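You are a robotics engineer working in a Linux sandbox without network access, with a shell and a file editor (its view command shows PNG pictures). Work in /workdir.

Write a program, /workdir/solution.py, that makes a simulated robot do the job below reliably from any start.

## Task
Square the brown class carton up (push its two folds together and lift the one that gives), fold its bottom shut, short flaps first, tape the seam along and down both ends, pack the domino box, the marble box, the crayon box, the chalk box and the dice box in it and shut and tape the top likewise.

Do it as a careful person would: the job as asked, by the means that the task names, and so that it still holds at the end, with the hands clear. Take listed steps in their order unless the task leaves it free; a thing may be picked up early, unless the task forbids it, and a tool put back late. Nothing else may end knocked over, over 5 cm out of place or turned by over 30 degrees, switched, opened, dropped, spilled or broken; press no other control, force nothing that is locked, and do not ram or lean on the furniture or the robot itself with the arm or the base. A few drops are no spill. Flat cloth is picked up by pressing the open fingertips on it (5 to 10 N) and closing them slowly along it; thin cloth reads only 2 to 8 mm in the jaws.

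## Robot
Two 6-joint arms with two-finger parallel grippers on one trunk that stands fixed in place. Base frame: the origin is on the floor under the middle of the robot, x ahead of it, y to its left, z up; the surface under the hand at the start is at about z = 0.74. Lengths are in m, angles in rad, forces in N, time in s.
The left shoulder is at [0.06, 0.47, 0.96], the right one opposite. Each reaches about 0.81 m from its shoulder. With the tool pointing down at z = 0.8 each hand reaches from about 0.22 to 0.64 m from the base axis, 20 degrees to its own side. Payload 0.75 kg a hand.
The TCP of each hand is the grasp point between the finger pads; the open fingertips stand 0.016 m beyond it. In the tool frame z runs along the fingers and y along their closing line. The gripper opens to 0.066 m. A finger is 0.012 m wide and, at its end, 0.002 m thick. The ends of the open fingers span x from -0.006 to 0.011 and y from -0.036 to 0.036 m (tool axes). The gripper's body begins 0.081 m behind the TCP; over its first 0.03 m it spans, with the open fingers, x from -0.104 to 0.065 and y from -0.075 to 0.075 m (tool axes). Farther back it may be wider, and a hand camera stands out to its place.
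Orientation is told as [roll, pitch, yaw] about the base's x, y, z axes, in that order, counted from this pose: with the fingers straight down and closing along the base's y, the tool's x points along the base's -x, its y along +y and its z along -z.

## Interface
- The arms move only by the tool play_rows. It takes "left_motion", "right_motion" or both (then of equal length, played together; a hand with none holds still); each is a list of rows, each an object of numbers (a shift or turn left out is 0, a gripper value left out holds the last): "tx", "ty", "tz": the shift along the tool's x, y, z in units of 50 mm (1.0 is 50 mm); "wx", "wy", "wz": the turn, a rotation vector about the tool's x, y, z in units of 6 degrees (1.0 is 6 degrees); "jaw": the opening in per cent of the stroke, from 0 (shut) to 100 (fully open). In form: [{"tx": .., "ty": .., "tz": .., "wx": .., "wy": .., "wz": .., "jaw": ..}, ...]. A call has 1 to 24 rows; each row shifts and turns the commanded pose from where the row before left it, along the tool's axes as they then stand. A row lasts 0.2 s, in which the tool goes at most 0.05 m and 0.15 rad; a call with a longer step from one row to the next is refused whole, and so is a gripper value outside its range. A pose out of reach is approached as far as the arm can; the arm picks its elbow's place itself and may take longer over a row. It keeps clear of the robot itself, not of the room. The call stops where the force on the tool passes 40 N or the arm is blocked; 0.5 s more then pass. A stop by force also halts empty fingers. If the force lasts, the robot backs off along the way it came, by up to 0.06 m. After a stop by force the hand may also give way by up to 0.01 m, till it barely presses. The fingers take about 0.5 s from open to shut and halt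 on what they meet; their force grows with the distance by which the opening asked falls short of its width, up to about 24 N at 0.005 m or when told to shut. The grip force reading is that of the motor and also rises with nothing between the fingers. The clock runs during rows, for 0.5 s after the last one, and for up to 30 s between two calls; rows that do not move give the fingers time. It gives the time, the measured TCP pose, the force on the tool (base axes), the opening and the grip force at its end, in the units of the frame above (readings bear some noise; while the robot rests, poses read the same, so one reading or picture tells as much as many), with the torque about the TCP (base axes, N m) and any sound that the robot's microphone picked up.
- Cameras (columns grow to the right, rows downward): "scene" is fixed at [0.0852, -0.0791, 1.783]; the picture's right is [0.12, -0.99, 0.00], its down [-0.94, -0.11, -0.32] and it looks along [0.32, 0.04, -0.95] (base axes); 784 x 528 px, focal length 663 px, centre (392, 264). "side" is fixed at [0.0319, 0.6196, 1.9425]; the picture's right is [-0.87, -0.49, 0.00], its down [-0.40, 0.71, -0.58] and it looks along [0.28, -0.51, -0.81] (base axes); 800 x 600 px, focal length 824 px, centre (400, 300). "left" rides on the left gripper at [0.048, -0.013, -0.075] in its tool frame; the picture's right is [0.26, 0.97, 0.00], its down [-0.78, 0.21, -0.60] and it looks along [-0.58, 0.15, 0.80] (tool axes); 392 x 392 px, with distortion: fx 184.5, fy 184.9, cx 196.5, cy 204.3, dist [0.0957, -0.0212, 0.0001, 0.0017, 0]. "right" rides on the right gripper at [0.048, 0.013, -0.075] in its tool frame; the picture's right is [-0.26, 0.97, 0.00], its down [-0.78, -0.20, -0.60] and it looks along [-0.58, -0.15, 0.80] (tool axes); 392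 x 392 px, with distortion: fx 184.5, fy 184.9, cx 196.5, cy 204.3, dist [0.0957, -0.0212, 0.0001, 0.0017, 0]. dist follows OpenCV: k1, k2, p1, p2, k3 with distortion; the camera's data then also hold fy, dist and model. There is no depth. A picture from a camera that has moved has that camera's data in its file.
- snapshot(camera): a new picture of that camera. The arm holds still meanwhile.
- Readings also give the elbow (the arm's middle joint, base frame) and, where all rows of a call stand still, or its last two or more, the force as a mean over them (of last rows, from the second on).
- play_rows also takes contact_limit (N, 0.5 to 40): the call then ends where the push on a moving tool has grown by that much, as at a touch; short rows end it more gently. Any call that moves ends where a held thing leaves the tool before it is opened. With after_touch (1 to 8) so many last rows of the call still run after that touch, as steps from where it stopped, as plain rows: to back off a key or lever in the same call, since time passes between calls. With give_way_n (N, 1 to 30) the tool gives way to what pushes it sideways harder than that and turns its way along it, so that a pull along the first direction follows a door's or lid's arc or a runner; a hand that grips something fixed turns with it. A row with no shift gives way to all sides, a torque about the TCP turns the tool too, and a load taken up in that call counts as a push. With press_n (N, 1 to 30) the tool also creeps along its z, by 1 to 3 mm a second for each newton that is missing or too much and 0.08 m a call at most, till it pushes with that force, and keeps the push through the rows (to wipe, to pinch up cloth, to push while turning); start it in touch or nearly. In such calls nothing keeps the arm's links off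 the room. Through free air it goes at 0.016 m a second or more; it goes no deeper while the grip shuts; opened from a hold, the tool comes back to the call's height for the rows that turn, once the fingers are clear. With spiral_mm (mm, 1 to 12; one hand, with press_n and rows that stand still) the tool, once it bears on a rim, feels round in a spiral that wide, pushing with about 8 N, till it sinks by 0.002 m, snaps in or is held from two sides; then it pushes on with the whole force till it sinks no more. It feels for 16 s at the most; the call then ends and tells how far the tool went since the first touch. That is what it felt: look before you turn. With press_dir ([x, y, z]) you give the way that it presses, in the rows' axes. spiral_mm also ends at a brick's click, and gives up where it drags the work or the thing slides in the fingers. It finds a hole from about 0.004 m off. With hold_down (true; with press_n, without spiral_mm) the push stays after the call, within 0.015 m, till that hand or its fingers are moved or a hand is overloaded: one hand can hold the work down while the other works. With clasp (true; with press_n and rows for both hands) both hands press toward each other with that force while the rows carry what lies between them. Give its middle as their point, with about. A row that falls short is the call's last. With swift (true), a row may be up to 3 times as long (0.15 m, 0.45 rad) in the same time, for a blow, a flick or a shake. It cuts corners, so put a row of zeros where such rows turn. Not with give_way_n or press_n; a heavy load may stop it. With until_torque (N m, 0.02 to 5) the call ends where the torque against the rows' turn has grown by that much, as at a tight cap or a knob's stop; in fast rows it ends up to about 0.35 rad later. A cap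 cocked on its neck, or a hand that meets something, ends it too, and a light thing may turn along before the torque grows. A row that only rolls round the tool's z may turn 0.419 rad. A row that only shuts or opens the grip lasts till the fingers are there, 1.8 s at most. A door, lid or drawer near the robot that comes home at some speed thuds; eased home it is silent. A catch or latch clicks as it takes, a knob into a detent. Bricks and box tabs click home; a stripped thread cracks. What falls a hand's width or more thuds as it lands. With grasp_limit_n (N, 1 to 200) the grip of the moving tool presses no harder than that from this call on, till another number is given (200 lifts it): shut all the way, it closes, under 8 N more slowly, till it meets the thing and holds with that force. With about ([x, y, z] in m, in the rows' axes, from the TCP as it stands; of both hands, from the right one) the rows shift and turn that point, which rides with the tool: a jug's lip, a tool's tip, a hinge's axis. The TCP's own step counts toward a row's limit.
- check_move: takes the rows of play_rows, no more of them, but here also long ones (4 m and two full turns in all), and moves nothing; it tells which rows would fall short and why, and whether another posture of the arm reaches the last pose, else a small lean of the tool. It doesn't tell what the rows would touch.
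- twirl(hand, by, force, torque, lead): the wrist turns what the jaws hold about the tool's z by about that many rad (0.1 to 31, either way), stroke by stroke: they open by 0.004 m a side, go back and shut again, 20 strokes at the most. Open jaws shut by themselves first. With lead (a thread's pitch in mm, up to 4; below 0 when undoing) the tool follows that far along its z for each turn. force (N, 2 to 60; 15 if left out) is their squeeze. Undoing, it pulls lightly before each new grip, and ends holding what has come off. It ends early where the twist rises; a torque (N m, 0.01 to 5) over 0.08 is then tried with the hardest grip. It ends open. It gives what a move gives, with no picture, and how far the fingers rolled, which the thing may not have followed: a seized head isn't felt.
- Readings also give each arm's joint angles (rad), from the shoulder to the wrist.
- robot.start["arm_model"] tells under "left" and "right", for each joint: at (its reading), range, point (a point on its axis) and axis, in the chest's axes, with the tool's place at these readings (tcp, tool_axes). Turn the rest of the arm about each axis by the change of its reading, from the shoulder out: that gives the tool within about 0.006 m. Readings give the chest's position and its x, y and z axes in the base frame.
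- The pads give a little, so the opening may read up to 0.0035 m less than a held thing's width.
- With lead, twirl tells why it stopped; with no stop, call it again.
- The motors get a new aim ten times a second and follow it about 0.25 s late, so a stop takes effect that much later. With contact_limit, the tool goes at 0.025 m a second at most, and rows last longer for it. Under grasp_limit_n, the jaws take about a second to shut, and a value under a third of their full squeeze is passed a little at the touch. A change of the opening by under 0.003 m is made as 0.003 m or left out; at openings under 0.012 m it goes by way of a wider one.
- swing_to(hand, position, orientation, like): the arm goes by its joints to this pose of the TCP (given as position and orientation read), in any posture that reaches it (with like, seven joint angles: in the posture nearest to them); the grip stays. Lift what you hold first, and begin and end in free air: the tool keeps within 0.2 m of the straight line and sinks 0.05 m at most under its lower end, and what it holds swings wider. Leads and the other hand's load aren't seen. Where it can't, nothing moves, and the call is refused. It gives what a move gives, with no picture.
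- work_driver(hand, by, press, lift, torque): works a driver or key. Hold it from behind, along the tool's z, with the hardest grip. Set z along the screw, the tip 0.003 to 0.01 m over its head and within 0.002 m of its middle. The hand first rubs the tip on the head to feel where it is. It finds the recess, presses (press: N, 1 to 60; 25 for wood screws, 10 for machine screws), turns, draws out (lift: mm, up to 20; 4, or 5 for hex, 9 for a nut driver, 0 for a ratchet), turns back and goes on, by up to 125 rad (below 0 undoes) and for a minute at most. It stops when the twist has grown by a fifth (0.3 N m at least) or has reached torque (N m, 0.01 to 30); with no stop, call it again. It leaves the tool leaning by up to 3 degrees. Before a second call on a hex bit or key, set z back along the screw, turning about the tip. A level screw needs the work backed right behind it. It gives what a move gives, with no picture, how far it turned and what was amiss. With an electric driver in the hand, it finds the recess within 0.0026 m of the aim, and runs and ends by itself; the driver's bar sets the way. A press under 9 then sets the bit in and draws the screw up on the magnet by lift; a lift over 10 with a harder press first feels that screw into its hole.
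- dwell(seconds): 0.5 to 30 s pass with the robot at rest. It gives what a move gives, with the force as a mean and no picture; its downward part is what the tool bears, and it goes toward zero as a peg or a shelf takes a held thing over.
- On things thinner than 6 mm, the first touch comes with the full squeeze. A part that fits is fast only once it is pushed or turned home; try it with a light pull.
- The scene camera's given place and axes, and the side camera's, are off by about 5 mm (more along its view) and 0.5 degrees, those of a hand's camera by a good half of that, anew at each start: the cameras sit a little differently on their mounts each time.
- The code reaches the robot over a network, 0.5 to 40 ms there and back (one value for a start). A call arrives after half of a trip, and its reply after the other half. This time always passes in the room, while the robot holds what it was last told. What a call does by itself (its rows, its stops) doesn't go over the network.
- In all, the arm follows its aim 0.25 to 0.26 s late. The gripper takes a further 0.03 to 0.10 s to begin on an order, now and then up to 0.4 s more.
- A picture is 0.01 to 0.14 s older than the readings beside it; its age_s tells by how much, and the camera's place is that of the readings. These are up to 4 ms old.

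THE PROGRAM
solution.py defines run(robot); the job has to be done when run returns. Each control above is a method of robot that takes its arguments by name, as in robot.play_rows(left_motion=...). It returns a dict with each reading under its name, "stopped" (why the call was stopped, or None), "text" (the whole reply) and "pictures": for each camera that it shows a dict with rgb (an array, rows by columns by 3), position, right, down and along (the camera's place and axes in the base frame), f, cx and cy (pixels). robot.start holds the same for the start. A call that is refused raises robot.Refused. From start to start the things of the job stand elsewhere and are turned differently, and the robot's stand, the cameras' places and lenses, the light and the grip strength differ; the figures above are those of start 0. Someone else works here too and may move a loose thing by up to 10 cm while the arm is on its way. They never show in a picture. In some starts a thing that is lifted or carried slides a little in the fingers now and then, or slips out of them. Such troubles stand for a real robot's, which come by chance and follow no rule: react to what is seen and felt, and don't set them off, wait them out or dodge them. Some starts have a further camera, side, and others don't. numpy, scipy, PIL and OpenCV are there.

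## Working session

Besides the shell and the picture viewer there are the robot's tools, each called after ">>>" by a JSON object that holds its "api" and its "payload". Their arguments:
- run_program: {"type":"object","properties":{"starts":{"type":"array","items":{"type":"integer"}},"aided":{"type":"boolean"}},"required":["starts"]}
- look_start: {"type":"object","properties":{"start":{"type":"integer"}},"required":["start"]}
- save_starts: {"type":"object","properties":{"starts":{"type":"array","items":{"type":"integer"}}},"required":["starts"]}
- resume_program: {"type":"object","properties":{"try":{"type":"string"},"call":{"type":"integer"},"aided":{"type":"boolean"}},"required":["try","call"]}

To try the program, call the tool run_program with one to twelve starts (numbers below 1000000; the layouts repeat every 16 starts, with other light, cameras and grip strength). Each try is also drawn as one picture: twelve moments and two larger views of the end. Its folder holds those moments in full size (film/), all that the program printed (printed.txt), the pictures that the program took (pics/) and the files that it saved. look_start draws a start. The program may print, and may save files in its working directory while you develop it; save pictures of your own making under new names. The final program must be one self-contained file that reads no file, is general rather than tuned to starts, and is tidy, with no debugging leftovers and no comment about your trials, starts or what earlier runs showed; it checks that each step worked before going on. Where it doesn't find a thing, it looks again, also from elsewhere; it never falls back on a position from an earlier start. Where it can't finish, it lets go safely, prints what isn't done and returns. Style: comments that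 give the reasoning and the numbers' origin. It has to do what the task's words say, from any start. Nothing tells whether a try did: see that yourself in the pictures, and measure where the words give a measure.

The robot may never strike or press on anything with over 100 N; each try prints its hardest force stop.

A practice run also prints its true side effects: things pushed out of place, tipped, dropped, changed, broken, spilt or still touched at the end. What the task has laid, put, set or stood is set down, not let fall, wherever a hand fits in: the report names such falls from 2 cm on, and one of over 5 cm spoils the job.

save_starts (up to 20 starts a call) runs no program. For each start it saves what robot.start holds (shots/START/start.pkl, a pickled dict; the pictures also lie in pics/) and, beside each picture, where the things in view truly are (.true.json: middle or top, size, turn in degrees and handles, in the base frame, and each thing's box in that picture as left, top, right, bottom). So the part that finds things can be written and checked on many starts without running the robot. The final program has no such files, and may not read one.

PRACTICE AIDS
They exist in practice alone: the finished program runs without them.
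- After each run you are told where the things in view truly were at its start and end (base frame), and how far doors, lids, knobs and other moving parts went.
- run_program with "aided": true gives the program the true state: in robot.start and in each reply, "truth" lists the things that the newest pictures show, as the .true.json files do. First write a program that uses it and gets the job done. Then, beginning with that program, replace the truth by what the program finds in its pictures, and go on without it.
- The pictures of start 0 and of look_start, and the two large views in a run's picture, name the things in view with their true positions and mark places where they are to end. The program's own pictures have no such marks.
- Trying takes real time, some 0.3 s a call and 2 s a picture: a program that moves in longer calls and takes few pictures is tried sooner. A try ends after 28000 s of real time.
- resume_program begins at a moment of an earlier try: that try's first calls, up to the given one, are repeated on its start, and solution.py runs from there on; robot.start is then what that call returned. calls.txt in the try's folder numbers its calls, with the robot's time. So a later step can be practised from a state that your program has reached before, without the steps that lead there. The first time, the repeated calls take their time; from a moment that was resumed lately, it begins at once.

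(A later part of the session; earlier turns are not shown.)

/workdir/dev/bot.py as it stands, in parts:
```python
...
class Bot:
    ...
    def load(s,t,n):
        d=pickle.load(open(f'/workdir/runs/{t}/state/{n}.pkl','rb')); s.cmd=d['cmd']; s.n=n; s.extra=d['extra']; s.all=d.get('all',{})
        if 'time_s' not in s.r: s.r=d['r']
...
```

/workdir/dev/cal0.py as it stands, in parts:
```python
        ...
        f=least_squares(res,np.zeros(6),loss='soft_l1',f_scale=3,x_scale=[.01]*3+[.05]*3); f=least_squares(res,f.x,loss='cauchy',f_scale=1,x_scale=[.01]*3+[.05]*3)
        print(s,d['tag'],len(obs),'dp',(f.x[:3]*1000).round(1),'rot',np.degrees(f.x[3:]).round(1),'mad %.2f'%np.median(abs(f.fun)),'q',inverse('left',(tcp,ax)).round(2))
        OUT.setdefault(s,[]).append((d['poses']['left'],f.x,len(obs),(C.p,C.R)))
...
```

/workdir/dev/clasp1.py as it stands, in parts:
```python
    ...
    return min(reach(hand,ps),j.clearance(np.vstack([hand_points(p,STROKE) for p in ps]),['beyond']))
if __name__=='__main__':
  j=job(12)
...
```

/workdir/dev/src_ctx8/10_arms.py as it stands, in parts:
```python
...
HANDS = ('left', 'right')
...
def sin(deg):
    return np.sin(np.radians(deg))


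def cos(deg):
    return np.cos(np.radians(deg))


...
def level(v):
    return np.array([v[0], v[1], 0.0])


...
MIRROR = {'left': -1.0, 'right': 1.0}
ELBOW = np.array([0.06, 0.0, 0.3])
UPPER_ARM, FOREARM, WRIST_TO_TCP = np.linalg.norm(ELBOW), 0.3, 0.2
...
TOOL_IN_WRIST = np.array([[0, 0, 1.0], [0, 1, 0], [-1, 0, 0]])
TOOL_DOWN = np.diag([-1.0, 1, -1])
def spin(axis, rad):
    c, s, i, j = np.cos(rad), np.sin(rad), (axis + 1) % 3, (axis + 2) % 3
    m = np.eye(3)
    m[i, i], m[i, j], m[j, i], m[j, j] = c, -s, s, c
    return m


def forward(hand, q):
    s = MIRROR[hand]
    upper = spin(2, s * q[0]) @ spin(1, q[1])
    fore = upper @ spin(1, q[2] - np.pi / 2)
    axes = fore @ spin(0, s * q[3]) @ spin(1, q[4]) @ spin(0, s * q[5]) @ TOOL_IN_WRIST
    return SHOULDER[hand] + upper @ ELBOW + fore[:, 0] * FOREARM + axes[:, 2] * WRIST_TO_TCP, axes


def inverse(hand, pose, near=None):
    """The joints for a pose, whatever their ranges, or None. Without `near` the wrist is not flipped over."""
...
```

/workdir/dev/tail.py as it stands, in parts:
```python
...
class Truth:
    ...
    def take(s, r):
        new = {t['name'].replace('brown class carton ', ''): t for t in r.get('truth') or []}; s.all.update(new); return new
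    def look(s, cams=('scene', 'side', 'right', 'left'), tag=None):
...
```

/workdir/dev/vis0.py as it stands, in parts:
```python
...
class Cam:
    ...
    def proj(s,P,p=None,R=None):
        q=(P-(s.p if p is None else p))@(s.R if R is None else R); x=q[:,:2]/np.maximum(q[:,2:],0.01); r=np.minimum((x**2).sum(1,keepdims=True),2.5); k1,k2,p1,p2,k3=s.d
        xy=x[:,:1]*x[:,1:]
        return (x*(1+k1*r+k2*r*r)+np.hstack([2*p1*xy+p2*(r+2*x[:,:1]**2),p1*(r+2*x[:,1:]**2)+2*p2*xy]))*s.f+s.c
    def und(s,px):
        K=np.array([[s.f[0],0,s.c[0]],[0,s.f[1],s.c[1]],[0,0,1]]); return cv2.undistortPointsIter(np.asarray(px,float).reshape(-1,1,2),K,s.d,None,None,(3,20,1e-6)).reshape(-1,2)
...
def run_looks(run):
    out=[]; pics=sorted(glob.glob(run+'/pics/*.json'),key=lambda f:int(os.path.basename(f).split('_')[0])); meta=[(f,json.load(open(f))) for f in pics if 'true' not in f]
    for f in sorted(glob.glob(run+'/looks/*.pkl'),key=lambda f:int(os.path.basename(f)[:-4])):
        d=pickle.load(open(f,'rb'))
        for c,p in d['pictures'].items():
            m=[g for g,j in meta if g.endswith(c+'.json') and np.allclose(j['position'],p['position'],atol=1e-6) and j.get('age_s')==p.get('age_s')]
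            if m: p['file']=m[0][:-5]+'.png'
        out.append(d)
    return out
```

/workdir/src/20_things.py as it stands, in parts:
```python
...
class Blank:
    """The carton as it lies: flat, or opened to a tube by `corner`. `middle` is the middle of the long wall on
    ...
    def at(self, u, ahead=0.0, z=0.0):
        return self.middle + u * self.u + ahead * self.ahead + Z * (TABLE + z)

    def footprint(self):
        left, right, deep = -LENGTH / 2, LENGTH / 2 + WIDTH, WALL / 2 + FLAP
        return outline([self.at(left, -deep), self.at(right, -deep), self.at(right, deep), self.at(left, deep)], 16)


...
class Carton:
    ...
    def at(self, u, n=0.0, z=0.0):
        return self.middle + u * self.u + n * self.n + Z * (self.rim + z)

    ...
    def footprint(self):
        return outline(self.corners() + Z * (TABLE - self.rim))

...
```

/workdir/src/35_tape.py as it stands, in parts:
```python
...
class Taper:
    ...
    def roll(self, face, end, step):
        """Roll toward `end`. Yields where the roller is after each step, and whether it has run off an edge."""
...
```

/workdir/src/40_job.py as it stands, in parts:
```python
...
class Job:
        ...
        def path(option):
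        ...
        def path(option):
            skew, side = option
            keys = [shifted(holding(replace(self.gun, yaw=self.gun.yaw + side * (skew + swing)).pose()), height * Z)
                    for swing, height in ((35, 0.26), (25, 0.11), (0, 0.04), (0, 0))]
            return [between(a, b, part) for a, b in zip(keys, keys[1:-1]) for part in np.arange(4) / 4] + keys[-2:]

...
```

View /workdir/v/m.png

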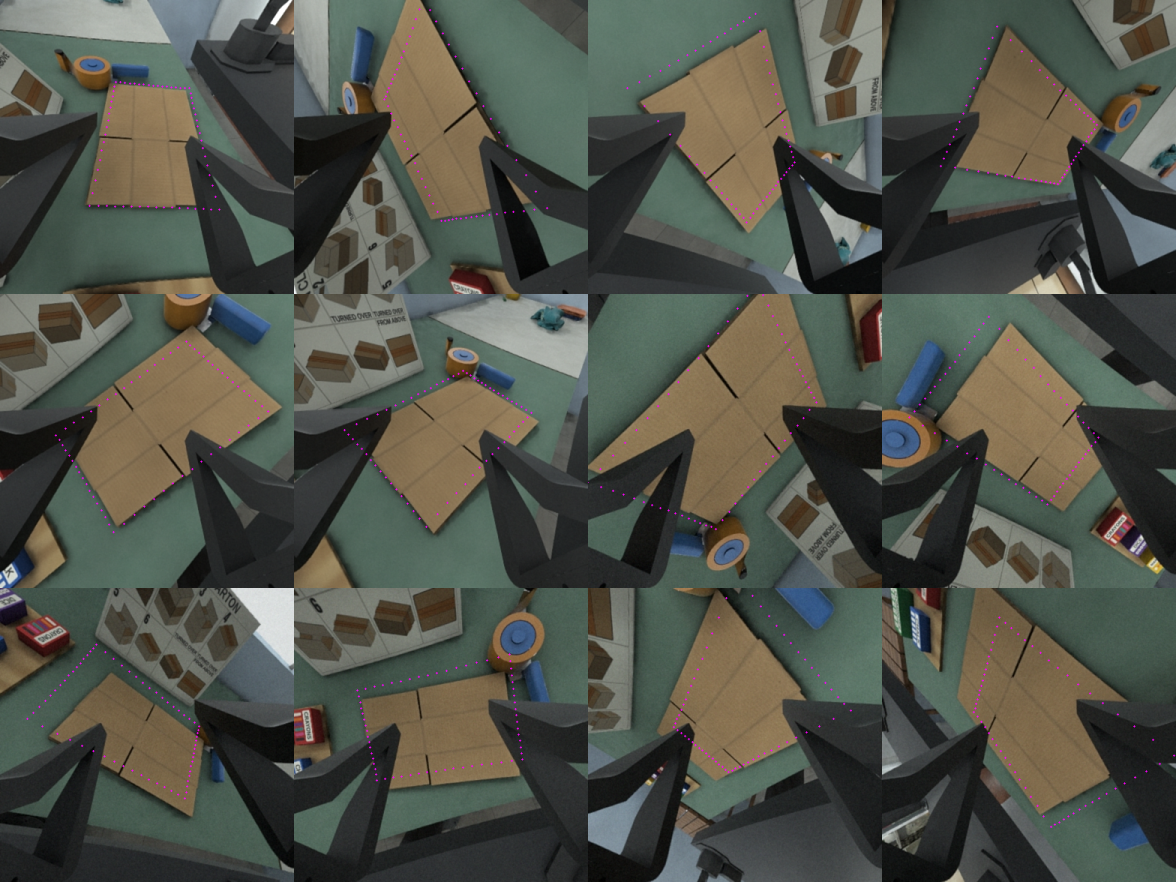

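```bash
cd /workdir/dev && cat > cal2.py <<'EOF'
from vis0 import *
def hsv_of(rgb): return cv2.cvtColor(cv2.GaussianBlur(rgb,(0,0),0.7),cv2.COLOR_RGB2HSV_FULL).astype(float)*[360/256,1/255,1/255]
def sdist(poly,pts):
    h=poly[cv2.convexHull(poly.astype(np.float32),returnPoints=False)[:,0]]; e=np.roll(h,-1,0)-h; n=np.column_stack([e[:,1],-e[:,0]])/np.linalg.norm(e,axis=1)[:,None]
    return ((pts[:,None]-h)*n).sum(2).max(1)
def edge(rgb,C,b):
    h,s,v=hsv_of(rgb).transpose(2,0,1); r,g,bl=cv2.GaussianBlur(rgb,(0,0),0.7).astype(float).transpose(2,0,1)
    brown=((h>18)&(h<55)&(s>.25)&(s<.58)&(v>.25)).astype(np.uint8); green=((h>80)&(h<190)&(s>.1)&(g-r>4)).astype(np.uint8)
    brown=cv2.morphologyEx(brown,cv2.MORPH_OPEN,np.ones((3,3)))
    m=np.zeros_like(brown); cv2.fillConvexPoly(m,cv2.convexHull(C.proj(b.footprint()).astype(np.int32)),1)
    n,lab=cv2.connectedComponents(brown); keep=[i for i in range(1,n) if m[lab==i].mean()>.5]; brown=np.isin(lab,keep).astype(np.uint8)
    e=(brown-cv2.erode(brown,np.ones((3,3))))&cv2.dilate(cv2.erode(green,np.ones((2,2))),np.ones((9,9)))
    y,x=np.nonzero(e); return C.und(np.column_stack([x,y])[::3])
def solid(b,dims=(-.1215,.2955,.1335)): return np.array([b.at(u,a*dims[2],z) for u in dims[:2] for a in(-1,1) for z in (0.002,0.009)])
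DATA={}
if __name__=='__main__':
  for s in (8,14,5):
    L=run_looks(f'/workdir/runs/093_start{s}'); T={}
    for d in L: T.update(d['truth'])
    c=T['brown class carton']; b=Blank(level(c['centre']),c['yaw'])
    for d in L:
        if d['tag']!='cal': continue
        (h,p),=d['pictures'].items(); rgb=cv2.imread(p['file'])[...,::-1].copy(); C=Cam(p); o=edge(rgb,C,b); tcp,ax=d['poses'][h]
        def pose(v): Q=Rotation.from_rotvec(v[3:]).as_matrix(); return tcp+v[:3]+Q@(C.p-tcp),Q@C.R
        def res(v):
            P,R=pose(v); q=(solid(b)-P)@R; return np.r_[v[:3]/0.02,v[3:]/.2,sdist(q[:,:2]/q[:,2:],o)*184+.5]
        x=np.zeros(6)
        for loss,fs in(('soft_l1',3),('cauchy',2),('cauchy',.8)): f=least_squares(res,x,loss=loss,f_scale=fs,x_scale=[.01]*3+[.05]*3); x=f.x
        q=inverse(h,(tcp,ax))
        print(s,h[0],len(o),'dp',(x[:3]*1000).round(0),'rot',np.degrees(x[3:]).round(1),'tool',np.degrees(x[3:]@ax).round(1),'mad %.2f'%np.median(abs(f.fun)),'q',q.round(1)) if s==8 else 0
        DATA.setdefault((s,h),[]).append(dict(q=q,pose=(tcp,ax),x=x,o=o[abs(f.fun[6:])<2.5],cam=(C.p,C.R),b=(b.middle,b.yaw),mad=np.median(abs(f.fun)),file=p['file']))
  pickle.dump(DATA,open('cal2.pkl','wb'))
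EOF
python3 cal2.py
```

```text
8 l 254 dp [6. 5. 4.] rot [-1.4  2.1  0. ] tool [ 0.9  1.8 -1.6] mad 0.65 q [0.7 0.8 1.2 1.4 1.  0.5]
8 l 216 dp [23.  0. 18.] rot [-0.6  4.1 -0.7] tool [-2.1  0.5 -3.6] mad 0.66 q [0.9 0.4 1.8 2.2 0.5 0.3]
8 l 179 dp [  9.  12. -12.] rot [-3.2  2.7 -1.7] tool [-1.7  4.  -1.2] mad 0.58 q [0.6 1.  0.7 1.2 1.2 1.4]
8 l 246 dp [ 9.  4. -1.] rot [-0.9  3.6 -2.1] tool [-3.7 -0.  -2. ] mad 0.67 q [0.9 0.7 1.3 1.1 0.5 1.9]
8 l 211 dp [9. 2. 4.] rot [3.4 4.3 0.7] tool [-4.5  1.4 -2.8] mad 0.52 q [1.2 0.6 1.4 0.2 0.4 1.4]
8 l 218 dp [12. -7. 18.] rot [4.6 5.4 0.8] tool [-4.   4.8 -3.4] mad 0.43 q [1.2 0.7 0.8 0.2 1.1 1. ]
8 l 263 dp [30.  3. 17.] rot [4.5 6.5 1.9] tool [ 7.9 -1.8  0.4] mad 0.57 q [ 1.3  0.7  1.  -0.7  1.1 -0.9]
8 l 246 dp [41.  0.  6.] rot [4.9 8.4 2.2] tool [ 7.1 -6.6 -2.5] mad 0.49 q [ 1.1  0.7  1.3 -0.7  0.5 -1.4]
8 l 214 dp [ 47. -12. -21.] rot [ 4.  12.  -0.3] tool [  6.4 -10.1  -4. ] mad 0.60 q [ 0.8  0.8  0.8  0.1  1.  -2.1]
8 l 286 dp [14.  6. -5.] rot [ 1.1  3.9 -0.7] tool [-1.6 -3.4 -1.6] mad 0.61 q [ 1.   0.7  1.2 -0.1  0.4 -2.8]
8 l 291 dp [ 31. -12.   4.] rot [5.  7.  1.7] tool [-2.6 -8.1 -1.8] mad 0.56 q [ 1.3  0.8  0.8 -0.6  0.8 -2.7]
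8 l 249 dp [22. -3. 12.] rot [2.7 2.7 3.4] tool [-0.4 -4.9 -1.7] mad 0.53 q [ 1.4  0.5  1.6 -1.6  0.5 -2. ]
8 l 222 dp [23.  5. 10.] rot [-1.5  1.4  0.6] tool [-0.1  0.5 -2. ] mad 0.60 q [ 1.1  0.4  1.9 -2.9  0.4 -0.3]
8 l 256 dp [ 39. -10.   6.] rot [4.6 8.2 1. ] tool [-5.4 -6.5 -4.3] mad 0.64 q [ 1.2  0.6  1.1 -0.2  0.6  2.9]
8 l 244 dp [15. -4.  1.] rot [4.  4.  2.2] tool [-4.6 -3.7 -1.3] mad 0.40 q [ 1.4  0.9  0.8 -0.7  0.8  2.9]
8 l 228 dp [ 4.  3. -2.] rot [-0.3  2.7 -1.6] tool [-2.2 -2.1 -0.9] mad 0.55 q [0.7 0.9 0.8 0.6 0.9 3. ]
8 r 221 dp [ -7. -17. -28.] rot [-3.2  4.9  4. ] tool [5.  4.3 2.5] mad 0.50 q [-0.3  0.2  1.9  0.8  1.7 -0.2]
8 r 198 dp [-16.  -5. -24.] rot [0.1 3.9 7.6] tool [7.1 4.7 0.8] mad 0.53 q [-0.5 -0.1  2.7  1.3  1.3 -0.2]
8 r 315 dp [  3. -18.  -6.] rot [-1.4  0.5  3.4] tool [ 2.1  1.2 -2.9] mad 0.68 q [ 0.4 -0.1  2.3  0.6  0.7  0.7]
8 r 207 dp [ 17. -17.  14.] rot [-0.2 -3.4  1.3] tool [ 1.  -3.4 -0.9] mad 0.37 q [ 1.  -0.   1.8 -0.1  1.5  0.7]
8 r 250 dp [-18. -31. -13.] rot [-2.8 -5.2 -0.1] tool [ 5.5 -1.7  1.4] mad 0.70 q [ 0.3  0.5  1.   0.2  2.1 -0.5]
8 r 274 dp [18.  8. 17.] rot [-0.2 -3.9  2.2] tool [3.3 2.8 1.2] mad 0.61 q [ 1.1  0.6  1.4 -0.7  1.7 -1.1]
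8 r 219 dp [ 6.  5. 35.] rot [ 5.  -2.5  4.9] tool [3.  6.4 2. ] mad 0.51 q [ 1.5  0.1  2.  -1.1  1.3 -1.9]
8 r 249 dp [  7. -11.  18.] rot [ 3.7 -2.5  4.2] tool [ 1.4  6.  -0.3] mad 0.42 q [ 1.2 -0.7  2.6 -1.2  0.7 -2.3]
8 r 168 dp [ -8. -20.  -5.] rot [-0.4 -6.8  1.3] tool [ 1.   6.9 -0.7] mad 0.45 q [ 0.7 -0.2  1.9 -0.5  1.1 -2.1]
8 r 250 dp [-22. -15.  -2.] rot [-4.6 -4.7  0.5] tool [-0.5  6.5 -1.1] mad 0.64 q [ 0.1  0.4  1.4  0.2  1.4 -2.4]
8 r 235 dp [ 21. -15. -25.] rot [-1.8  6.9  2.5] tool [-6.3 -4.1 -0.8] mad 0.71 q [-0.1 -0.2  2.2  0.4  0.9 -2.7]
8 r 185 dp [ 7. 10. 15.] rot [-1.  -5.3  0.8] tool [-2.7  4.4  1.8] mad 0.63 q [ 1.1  0.8  0.7 -0.8  1.9 -2.5]
8 r 272 dp [-22.  -3. -18.] rot [-4.   0.8  2.7] tool [-1.7 -4.3 -1.5] mad 0.54 q [-0.2  0.5  1.6  0.9  1.3  2. ]
8 r 288 dp [ 4. 11.  0.] rot [-4.9 -4.  -0.9] tool [-5.  -4.   0.1] mad 0.59 q [ 0.8  0.5  1.  -0.1  1.5  2.5]
8 r 185 dp [ 8.  4. 24.] rot [ 1.9 -2.3  2.8] tool [-3.   2.1 -1.6] mad 0.48 q [ 1.2 -0.1  2.1 -0.7  0.8  2.8]
8 r 195 dp [  6. -14. -18.] rot [-1.1  4.4  3.3] tool [ 1.3 -5.3 -1. ] mad 0.48 q [-0.2 -0.8  2.7  1.1  0.6  2.1]
```

```bash
cd /workdir/dev && cat > cal3.py <<'EOF'
from cal2 import *
D=pickle.load(open('cal2.pkl','rb'))
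def torques(h,q):
    "gravity torque about each joint for point masses"
    s=MIRROR[h]; R0=spin(2,s*q[0]); R1=R0@spin(1,q[1]); R2=R1@spin(1,q[2]-np.pi/2); R3=R2@spin(0,s*q[3]); R4=R3@spin(1,q[4]); R5=R4@spin(0,s*q[5])
    e=R1@ELBOW; w=e+R2[:,0]*FOREARM; A=R5@TOOL_IN_WRIST
    pts=[(1,.5*e,.9),(2,e+R2[:,0]*.1,.6),(3,e+R2[:,0]*.25,.4),(5,w+A@(0,0,.09),.9)]
    J=[(np.zeros(3),s*Z),(np.zeros(3),R0[:,1]),(e,R1[:,1]),(w,s*R2[:,0]),(w,R3[:,1]),(w,s*R4[:,0])]
    return np.array([sum(np.cross(p-o,-9.8*m*Z)@a for k,p,m in pts if k>=i) for i,(o,a) in enumerate(J)])
def fit(s,h,use,terms,verbose=True):
    P=[d for d in D[s,h]]
    for d in P: d['tq']=torques(h,d['q'])
    n=6+6+6*len(terms)
    def true(d,v):
        dq=v[:6].copy()
        for i,t in enumerate(terms): dq+=v[12+6*i:18+6*i]*dict(sag=d['tq']/[1,5,3,1,1,1],sgn=np.tanh(d['tq']/.1),gain=d['q'],sin=np.sin(d['q']),cos=np.cos(d['q']))[t]
        return forward(h,d['q']+dq)
    def one(d,v):
        p,A=true(d,v); tcp,ax=d['pose']; cp=ax.T@(d['cam'][0]-tcp)+v[6:9]; cR=Rotation.from_rotvec(v[9:12]).as_matrix()@ax.T@d['cam'][1]
        q=(solid(Blank(*d['b']))-(p+A@cp))@(A@cR); return sdist(q[:,:2]/q[:,2:],d['o'][::3])*184+.5
    def res(v): return np.concatenate([v[:6]/.1,v[6:9]/.002,v[9:12]/.004,v[12:]/.05]+[one(P[i],v)*.5 for i in use])
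    f=least_squares(res,np.zeros(n),x_scale=.01); f=least_squares(res,f.x,x_scale=.01,loss='soft_l1'); v=f.x
    if verbose:
        print(s,h,terms,'rms px',np.array([np.sqrt(np.mean(one(d,v)**2)) for d in P]).round(1)); print('   dq',np.degrees(v[:6]).round(1),'mount',(v[6:9]*1000).round(1),np.degrees(v[9:12]).round(1),*[(t,np.degrees(v[12+6*i:18+6*i]).round(1)) for i,t in enumerate(terms)])
    return v,true
if __name__=='__main__':
  for s,h in D:
    for terms in ((),('sag',),('sag','gain')): fit(s,h,range(16),terms)
EOF
time python3 cal3.py
```

```text
8 left () rms px [1.7 1.4 1.4 1.6 2.  1.5 1.8 2.2 1.5 1.9 2.  1.3 1.3 1.8 1.5 1.3]
   dq [-1.2  0.1  0.   1.7  2.  -0.5] mount [ 1.2 -1.9  1.2] [-1.  0.  0.]
8 left ('sag',) rms px [1.5 1.4 1.4 1.5 2.1 1.6 1.8 2.1 1.5 1.8 2.  1.2 1.3 1.8 1.7 1.1]
   dq [-1.2 -0.8  1.6  1.8  2.1 -0.5] mount [ 2.2 -2.5 -0.1] [-1.1 -0.1  0. ] ('sag', array([ 0. ,  0.7, -1.4, -0.5,  0.1,  0. ]))
8 left ('sag', 'gain') rms px [1.4 1.5 1.4 1.6 1.9 1.5 1.8 2.1 1.6 1.8 2.  1.2 1.2 1.9 2.  1.1]
   dq [-1.   2.  -1.4  1.8  2.1 -0.5] mount [ 2.6 -2.8 -0.9] [-1.1 -0.1  0. ] ('sag', array([ 0. , -1.5,  0.5, -0.6,  0.1, -0. ])) ('gain', array([-0.2,  2.3,  0.2,  0. , -0. , -0.1]))
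8 right () rms px [2.7 1.5 1.6 1.2 3.1 2.9 1.7 1.5 2.4 2.6 3.  1.2 2.9 2.8 1.7 2.7]
   dq [ 2.5  0.9 -0.4 -6.5 -0.2  3.5] mount [-8.   2.6 -7. ] [-0.   1.2 -0. ]
8 right ('sag',) rms px [2.6 1.6 1.6 1.3 3.  2.6 1.7 1.6 2.3 2.5 2.9 1.3 2.9 2.9 1.7 2.7]
   dq [ 2.5  0.5 -0.8 -6.5 -0.1  3.5] mount [-9.   2.  -5.4] [-0.1  1.4 -0. ] ('sag', array([ 0. , -0.1,  0.4,  0.6,  0.4,  0. ]))
8 right ('sag', 'gain') rms px [2.2 1.4 1.8 1.3 2.9 3.1 1.6 1.7 2.2 2.  2.4 1.2 2.9 2.8 1.4 2.3]
   dq [ 2.   2.7  1.  -6.5  1.5  3.5] mount [-8.1  2.  -1.9] [-0.   1.1 -0. ] ('sag', array([-0. , -2.3,  0.2, -1.4, -0.8, -0. ])) ('gain', array([ 0.9,  1.6, -0.8, -1.1, -1.1,  0.2]))
14 left () rms px [1.8 1.9 1.7 1.  1.5 1.3 1.2 2.1 2.2 0.9 1.1 1.7 1.9 2.3 1.2 2.1]
   dq [ 0.4  0.   0.4 -1.  -1.3  3.9] mount [-1.9 -6.5 -0.5] [-0.9  0.1  0. ]
14 left ('sag',) rms px [2.  1.8 1.7 1.  1.4 1.2 1.3 2.  2.1 0.9 1.1 1.5 1.9 2.1 1.2 2.1]
   dq [ 0.4 -0.6  0.7 -1.  -1.3  3.8] mount [-2.7 -5.5  2.6] [-0.9  0.2  0. ] ('sag', array([ 0. , -0. ,  0.2,  0.8,  0.2,  0. ]))
14 left ('sag', 'gain') rms px [2.  1.8 1.8 1.  1.3 1.2 1.2 2.  2.1 0.9 1.  1.4 1.9 2.2 1.2 2.2]
   dq [ 1.5 -0.3 -0.3 -1.  -1.5  3.7] mount [-1.  -5.8 -1.9] [-0.8  0.3  0. ] ('sag', array([ 0. ,  0.5,  0.7,  1.1,  0.3, -0. ])) ('gain', array([-1. , -1. , -0.2,  0. , -0. ,  0. ]))
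14 right () rms px [4.3 2.5 2.1 1.2 2.7 2.  2.9 3.  2.4 2.8 2.  2.  2.1 2.8 2.2 1.5]
   dq [ 0.8  0.1 -0.4 -3.1  1.7  0.7] mount [-2.5  2.9  0. ] [ 1.1  0.4 -0. ]
14 right ('sag',) rms px [3.5 3.  2.1 2.  2.7 1.5 2.2 2.3 1.7 2.3 1.7 2.7 1.3 1.8 1.7 1.1]
   dq [ 0.5 -1.3 -0.3 -3.   1.6  0.1] mount [-3.6  2.6  5.1] [ 1.2  0.7 -0. ] ('sag', array([ 0. , -0.5,  0.7,  1.7,  0.8,  0. ]))
14 right ('sag', 'gain') rms px [3.5 2.6 2.2 1.7 2.7 1.5 2.2 2.  1.5 1.9 1.9 1.8 1.1 1.5 1.9 1.2]
   dq [ 0.1 -1.7 -4.7 -3.   1.  -0.1] mount [-2.3  1.1  9.6] [ 1.1  0.4 -0. ] ('sag', array([ 0. , -1.2,  2. ,  2.8,  1.1, -0. ])) ('gain', array([0.6, 3.6, 1.6, 0.8, 0.6, 0.1]))
5 left () rms px [1.9 1.2 1.7 1.5 1.4 1.5 1.4 1.5 1.4 1.5 1.6 1.4 2.1 1.7 1.8 1.4]
   dq [-0.2 -0.6  1.1  0.7 -0.7  1.4] mount [-2.   2.3 -0.2] [-0.1  0.2 -0. ]
5 left ('sag',) rms px [1.7 1.2 1.4 1.5 1.5 1.5 1.3 1.4 1.5 1.7 1.6 1.5 1.7 1.8 1.7 1.4]
   dq [-0.2 -2.8  3.6  0.7 -0.7  1.4] mount [-2.1  2.7  3.1] [-0.1  0.2 -0. ] ('sag', array([-0. ,  0.7, -1.2,  0.7,  0.1,  0. ]))
5 left ('sag', 'gain') rms px [1.4 1.3 1.1 1.5 1.5 1.5 1.2 1.3 1.3 1.4 1.4 1.4 1.1 1.7 1.7 1.1]
   dq [ 1.8  0.4  7.1  0.6 -0.8  1.5] mount [-1.   1.5 -0.8] [-0.   0.5 -0. ] ('sag', array([ 0. ,  0.3, -1.8,  1.3,  0.2,  0. ])) ('gain', array([-1.7, -2.4, -2.3, -0. , -1.1,  0.1]))
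5 right () rms px [2.  2.1 2.3 2.1 2.4 3.4 2.2 1.9 2.2 1.6 2.9 2.2 1.9 1.8 1.4 3.1]
   dq [ 1.7  1.6 -1.4 -5.2  1.2 -2. ] mount [-0.6  5.4 -2.9] [-0.3 -0.2 -0. ]
5 right ('sag',) rms px [2.2 2.1 2.3 1.9 2.4 3.6 2.1 1.6 2.  1.5 2.8 2.2 1.9 2.  1.4 3. ]
   dq [ 1.7  2.  -2.6 -5.2  1.  -2.1] mount [-0.2  5.3 -3.2] [-0.2 -0.3 -0. ] ('sag', array([-0. , -0.2,  0.9, -0.4, -0.7,  0. ]))
5 right ('sag', 'gain') rms px [2.2 2.2 2.6 2.1 2.5 2.5 1.2 1.2 1.5 1.6 2.3 2.2 1.7 2.1 1.4 1.6]
   dq [ 1.3  2.8  3.3 -5.1  2.4 -1.9] mount [-1.6  6.7 -2.7] [-0.  -0.1 -0. ] ('sag', array([-0. , -0.1, -2.3, -2.7, -0.2, -0. ])) ('gain', array([ 0.7, -2.7, -1.3, -1.4, -0.6, -0.1]))
real	0m13.586s
user	0m26.165s
sys	0m0.060s
```

```bash
cd /workdir/dev && cat > cal4.py <<'EOF'
from cal2 import *
D=pickle.load(open('cal2.pkl','rb')); pts=[]
for k in D:
    for d in D[k]:
        tcp,ax=d['pose']; v=d['x']; Q=Rotation.from_rotvec(v[3:]).as_matrix(); P=tcp+v[:3]+Q@(d['cam'][0]-tcp); R=Q@d['cam'][1]; b=Blank(*d['b'])
        r=np.column_stack([d['o'],np.ones(len(d['o']))])@R.T; w=P+r*((0.748-P[2])/r[:,2:]); pts.append(np.column_stack([(w-b.middle)@b.u,(w-b.middle)@b.ahead]))
p=np.vstack(pts)
for name,m,i,j in (('left',p[:,0]<-.11,1,0),('right',p[:,0]>.28,1,0),('near',p[:,1]<-.122,0,1),('far',p[:,1]>.122,0,1)):
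    q=p[m]; bins=np.round(q[:,i]/.02).astype(int); print(name,[(int(b*20),round(float(np.median(q[bins==b,j]))*1000,1)) for b in np.unique(bins) if (bins==b).sum()>20])
# finger masks
ims=[]
for (s,h) in D:
    V=np.array([cv2.cvtColor(cv2.imread(d['file']),cv2.COLOR_BGR2HSV)[...,2] for d in D[s,h][:8]]); S=np.array([cv2.cvtColor(cv2.GaussianBlur(cv2.imread(d['file']),(0,0),.7),cv2.COLOR_BGR2HSV)[...,1] for d in D[s,h][:8]])
    m=np.array([cv2.imread(d['file']) for d in D[s,h][:8]]).mean(0).astype(np.uint8)
    ims.append(np.hstack([cv2.resize(m[130:210,100:290],None,fx=3,fy=3,interpolation=cv2.INTER_NEAREST),cv2.resize(cv2.cvtColor(S.mean(0).astype(np.uint8)*2,8)[130:210,100:290],None,fx=3,fy=3,interpolation=cv2.INTER_NEAREST)]))
cv2.imwrite('../v/m.png',np.vstack(ims[:4]))
EOF
python3 cal4.py
```

```text
left [(-140, -115.4), (-120, -121.2), (-100, -121.1), (-80, -120.7), (-60, -120.3), (-40, -122.0), (-20, -122.2), (0, -122.1), (20, -121.9), (40, -121.4), (60, -120.3), (80, -120.6), (100, -120.9), (120, -120.9), (140, -115.3)]
right [(-140, 289.2), (-120, 295.5), (-100, 295.3), (-80, 294.7), (-60, 293.9), (-40, 295.6), (-20, 295.6), (0, 295.3), (20, 295.0), (40, 294.6), (60, 293.4), (80, 294.2), (100, 294.4), (120, 294.7), (140, 285.3)]
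near [(-120, -130.5), (-100, -132.9), (-80, -132.9), (-60, -133.2), (-40, -133.1), (-20, -132.9), (0, -132.9), (20, -132.7), (40, -132.3), (60, -134.0), (80, -134.7), (100, -134.6), (120, -134.2), (140, -134.1), (160, -134.1), (180, -133.8), (200, -133.5), (220, -133.2), (240, -133.1), (260, -132.9), (280, -132.3), (300, -128.2)]
far [(-120, 131.5), (-100, 133.1), (-80, 133.0), (-60, 133.0), (-40, 133.0), (-20, 133.0), (0, 132.9), (20, 132.8), (40, 132.5), (60, 134.4), (80, 135.4), (100, 135.1), (120, 134.9), (140, 134.4), (160, 134.0), (180, 133.8), (200, 133.5), (220, 133.2), (240, 133.0), (260, 132.7), (280, 132.5), (300, 128.8)]
```

View /workdir/v/m.png

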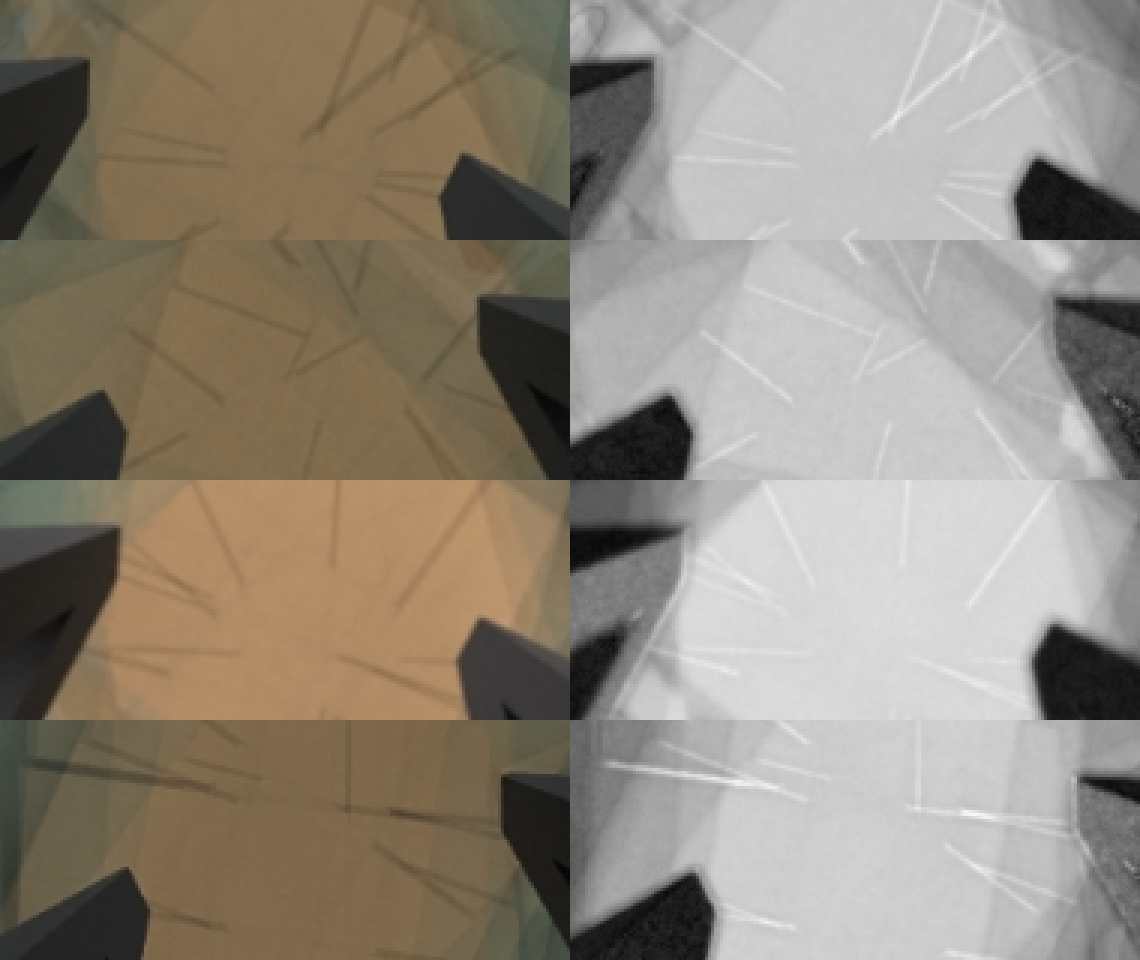

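```bash
cd /workdir && cp -r src dev/src_ctx9 && cat dev/ed.py && grep -n "sent" src/*.py && grep -m3 " ~ " runs/093_start8/log.txt && python3 - <<'EOF'
import sys; sys.path.insert(0,'dev')
from vis0 import *
for s in range(0,16,3):
    st=pickle.load(open(f'/workdir/shots/{s}/start.pkl','rb'))
    for h in HANDS:
        p,A=forward(h,np.array(st[h+'_joint angles'])[[0,1,3,4,5,6]]); R=Rotation.from_euler('xyz',st[h+'_orientation']).as_matrix()@TOOL_DOWN
        c=st['pictures'][h]; print(s,h,((p-st[h+'_position'])*1000).round(1),Rotation.from_matrix(A@R.T).as_rotvec(degrees=True).round(2),((c['position']-np.array(st[h+'_position']))@R*1000).round(1),np.array(c['along'])@R,c['f'],c['cx'],c['cy'],st['chest position'] if 'chest position' in st else '')
EOF
```

```text
import glob
def sub(a,b,n=1):
    "replace in whichever src file holds the text"
    hit=[f for f in glob.glob('/workdir/src/*.py')+['/workdir/dev/tail.py'] if a in open(f).read()]
    assert len(hit)==1,(len(hit),a[:80]); s=open(hit[0]).read(); assert n==0 or s.count(a)==n,(s.count(a),a[:80]); open(hit[0],'w').write(s.replace(a,b))
def swap(start,end,new):
    "replace from the text start up to (not including) the text end"
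    hit=[f for f in glob.glob('/workdir/src/*.py')+['/workdir/dev/tail.py'] if start in open(f).read()]
    assert len(hit)==1,(len(hit),start); s=open(hit[0]).read(); assert s.count(start)==1,start; i=s.index(start); j=s.index(end,i+1) if end else len(s); open(hit[0],'w').write(s[:i]+new+s[j:])
src/10_arms.py:155:    (how far beyond the aim the motors are sent), which grows with what the readings show to be missing."""
src/10_arms.py:159:        self.sent, self.aim, self.bias = {}, {}, {}
src/10_arms.py:162:            self.sent[hand] = self.pose(hand)
src/10_arms.py:209:        rows, last = {hand: [] for hand in paths}, dict(self.sent)
src/10_arms.py:225:            for (p0, r0), (p1, r1) in zip([self.sent[hand]] + poses, poses):
src/10_arms.py:232:        self.sent.update(ends)
src/10_arms.py:237:                self.sent[hand] = self.pose(hand)
src/10_arms.py:314:            start, end = inverse(hand, self.sent[hand], self.joints(hand)), inverse(hand, goal)
src/10_arms.py:323:                raised = shifted(pose, Z * max(0, between(self.sent[hand], goals[hand], part)[0][2] - pose[0][2]))
src/35_tape.py:7:    touches it. The tape takes from about 5 N on, and the squeeze is how far the soft arm has to be sent in for that.
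src/35_tape.py:33:        self.place, self.tilt = np.array([0.07, 0, 0.1]), self.top.tilt       # where the roller is sent
1     ~ l t=4.2 at [0.221 0.552 1.121] miss [-1 -2 -1] rot [0 0 0] bias [0 0 0] F [1 1 2] w 0.0660 q [-0.5 -0.6  1.9 -0.   1.8 -0.5]
1     ~ r t=4.2 at [ 0.221 -0.622  1.115] miss [-1  2  5] rot [-1  0  0] bias [0 0 0] F [ 1 -1  1] w 0.0660 q [-0.8 -0.4  1.8  0.   1.8 -0.8]
3     ~ r t=5.9 at [ 0.359 -0.558  1.002] miss [ 1 -2 -2] rot [-1  0  0] bias [0 0 0] F [0 0 1] w 0.0660 q [-0.3 -0.1  1.9  0.   1.4 -0.3]
0 left [ 0.2 -0.4  0. ] [-0.13  0.01  0.  ] [ 47.9 -12.9 -75. ] [-0.577  0.151  0.803] 184.5 196.5 204.3 [0.0, -0.0, 0.9599]
0 right [ 0.3  0.4 -0.3] [0.02 0.05 0.11] [ 48.2  12.7 -74.4] [-0.577 -0.154  0.802] 184.5 196.5 204.3 [0.0, -0.0, 0.9599]
3 left [ 0.1  0.5 -0.2] [ 0.07 -0.08  0.05] [ 49.2 -13.3 -74.8] [-0.577  0.154  0.802] 184.5 196.5 204.3 [0.0002, 0.0, 0.96]
3 right [-0.1  0.2 -0.4] [-0.09  0.1   0.  ] [ 48.4  12.6 -74.5] [-0.576 -0.154  0.803] 184.5 196.5 204.3 [0.0002, 0.0, 0.96]
6 left [ 0.4  0.7 -0.2] [ 0.02  0.05 -0.01] [ 48.7 -13.5 -74.9] [-0.577  0.152  0.803] 184.5 196.5 204.3 [0.0001, -0.0, 0.9599]
6 right [ 0.5  0.  -0.4] [ 0.01  0.03 -0.  ] [ 48.2  12.4 -74.5] [-0.577 -0.152  0.802] 184.5 196.5 204.3 [0.0001, -0.0, 0.9599]
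9 left [ 0.3  0.2 -0.1] [-0.    0.04  0.06] [ 48.8 -12.  -74.9] [-0.576  0.153  0.803] 184.5 196.5 204.3 [0.0001, -0.0001, 0.96]
9 right [ 0.3  0.4 -0.3] [0.05 0.08 0.05] [ 48.   12.3 -74.6] [-0.577 -0.151  0.803] 184.5 196.5 204.3 [0.0001, -0.0001, 0.96]
12 left [ 0.   0.1 -0.4] [-0.04  0.04 -0.05] [ 49.  -13.6 -74.7] [-0.576  0.153  0.803] 184.5 196.5 204.3 [0.0001, 0.0001, 0.9601]
12 right [ 0.3  0.2 -0.4] [-0.02  0.02  0.11] [ 48.3  12.5 -74.4] [-0.577 -0.152  0.802] 184.5 196.5 204.3 [0.0001, 0.0001, 0.9601]
15 left [ 0.2 -0.3 -0.4] [ 0.02  0.03 -0.05] [ 48.4 -13.2 -74.6] [-0.578  0.153  0.802] 184.5 196.5 204.3 [0.0, 0.0001, 0.9599]
15 right [ 0.7 -0.1  0. ] [-0.03 -0.02  0.01] [ 48.2  12.9 -74.5] [-0.578 -0.152  0.802] 184.5 196.5 204.3 [0.0, 0.0001, 0.9599]
```

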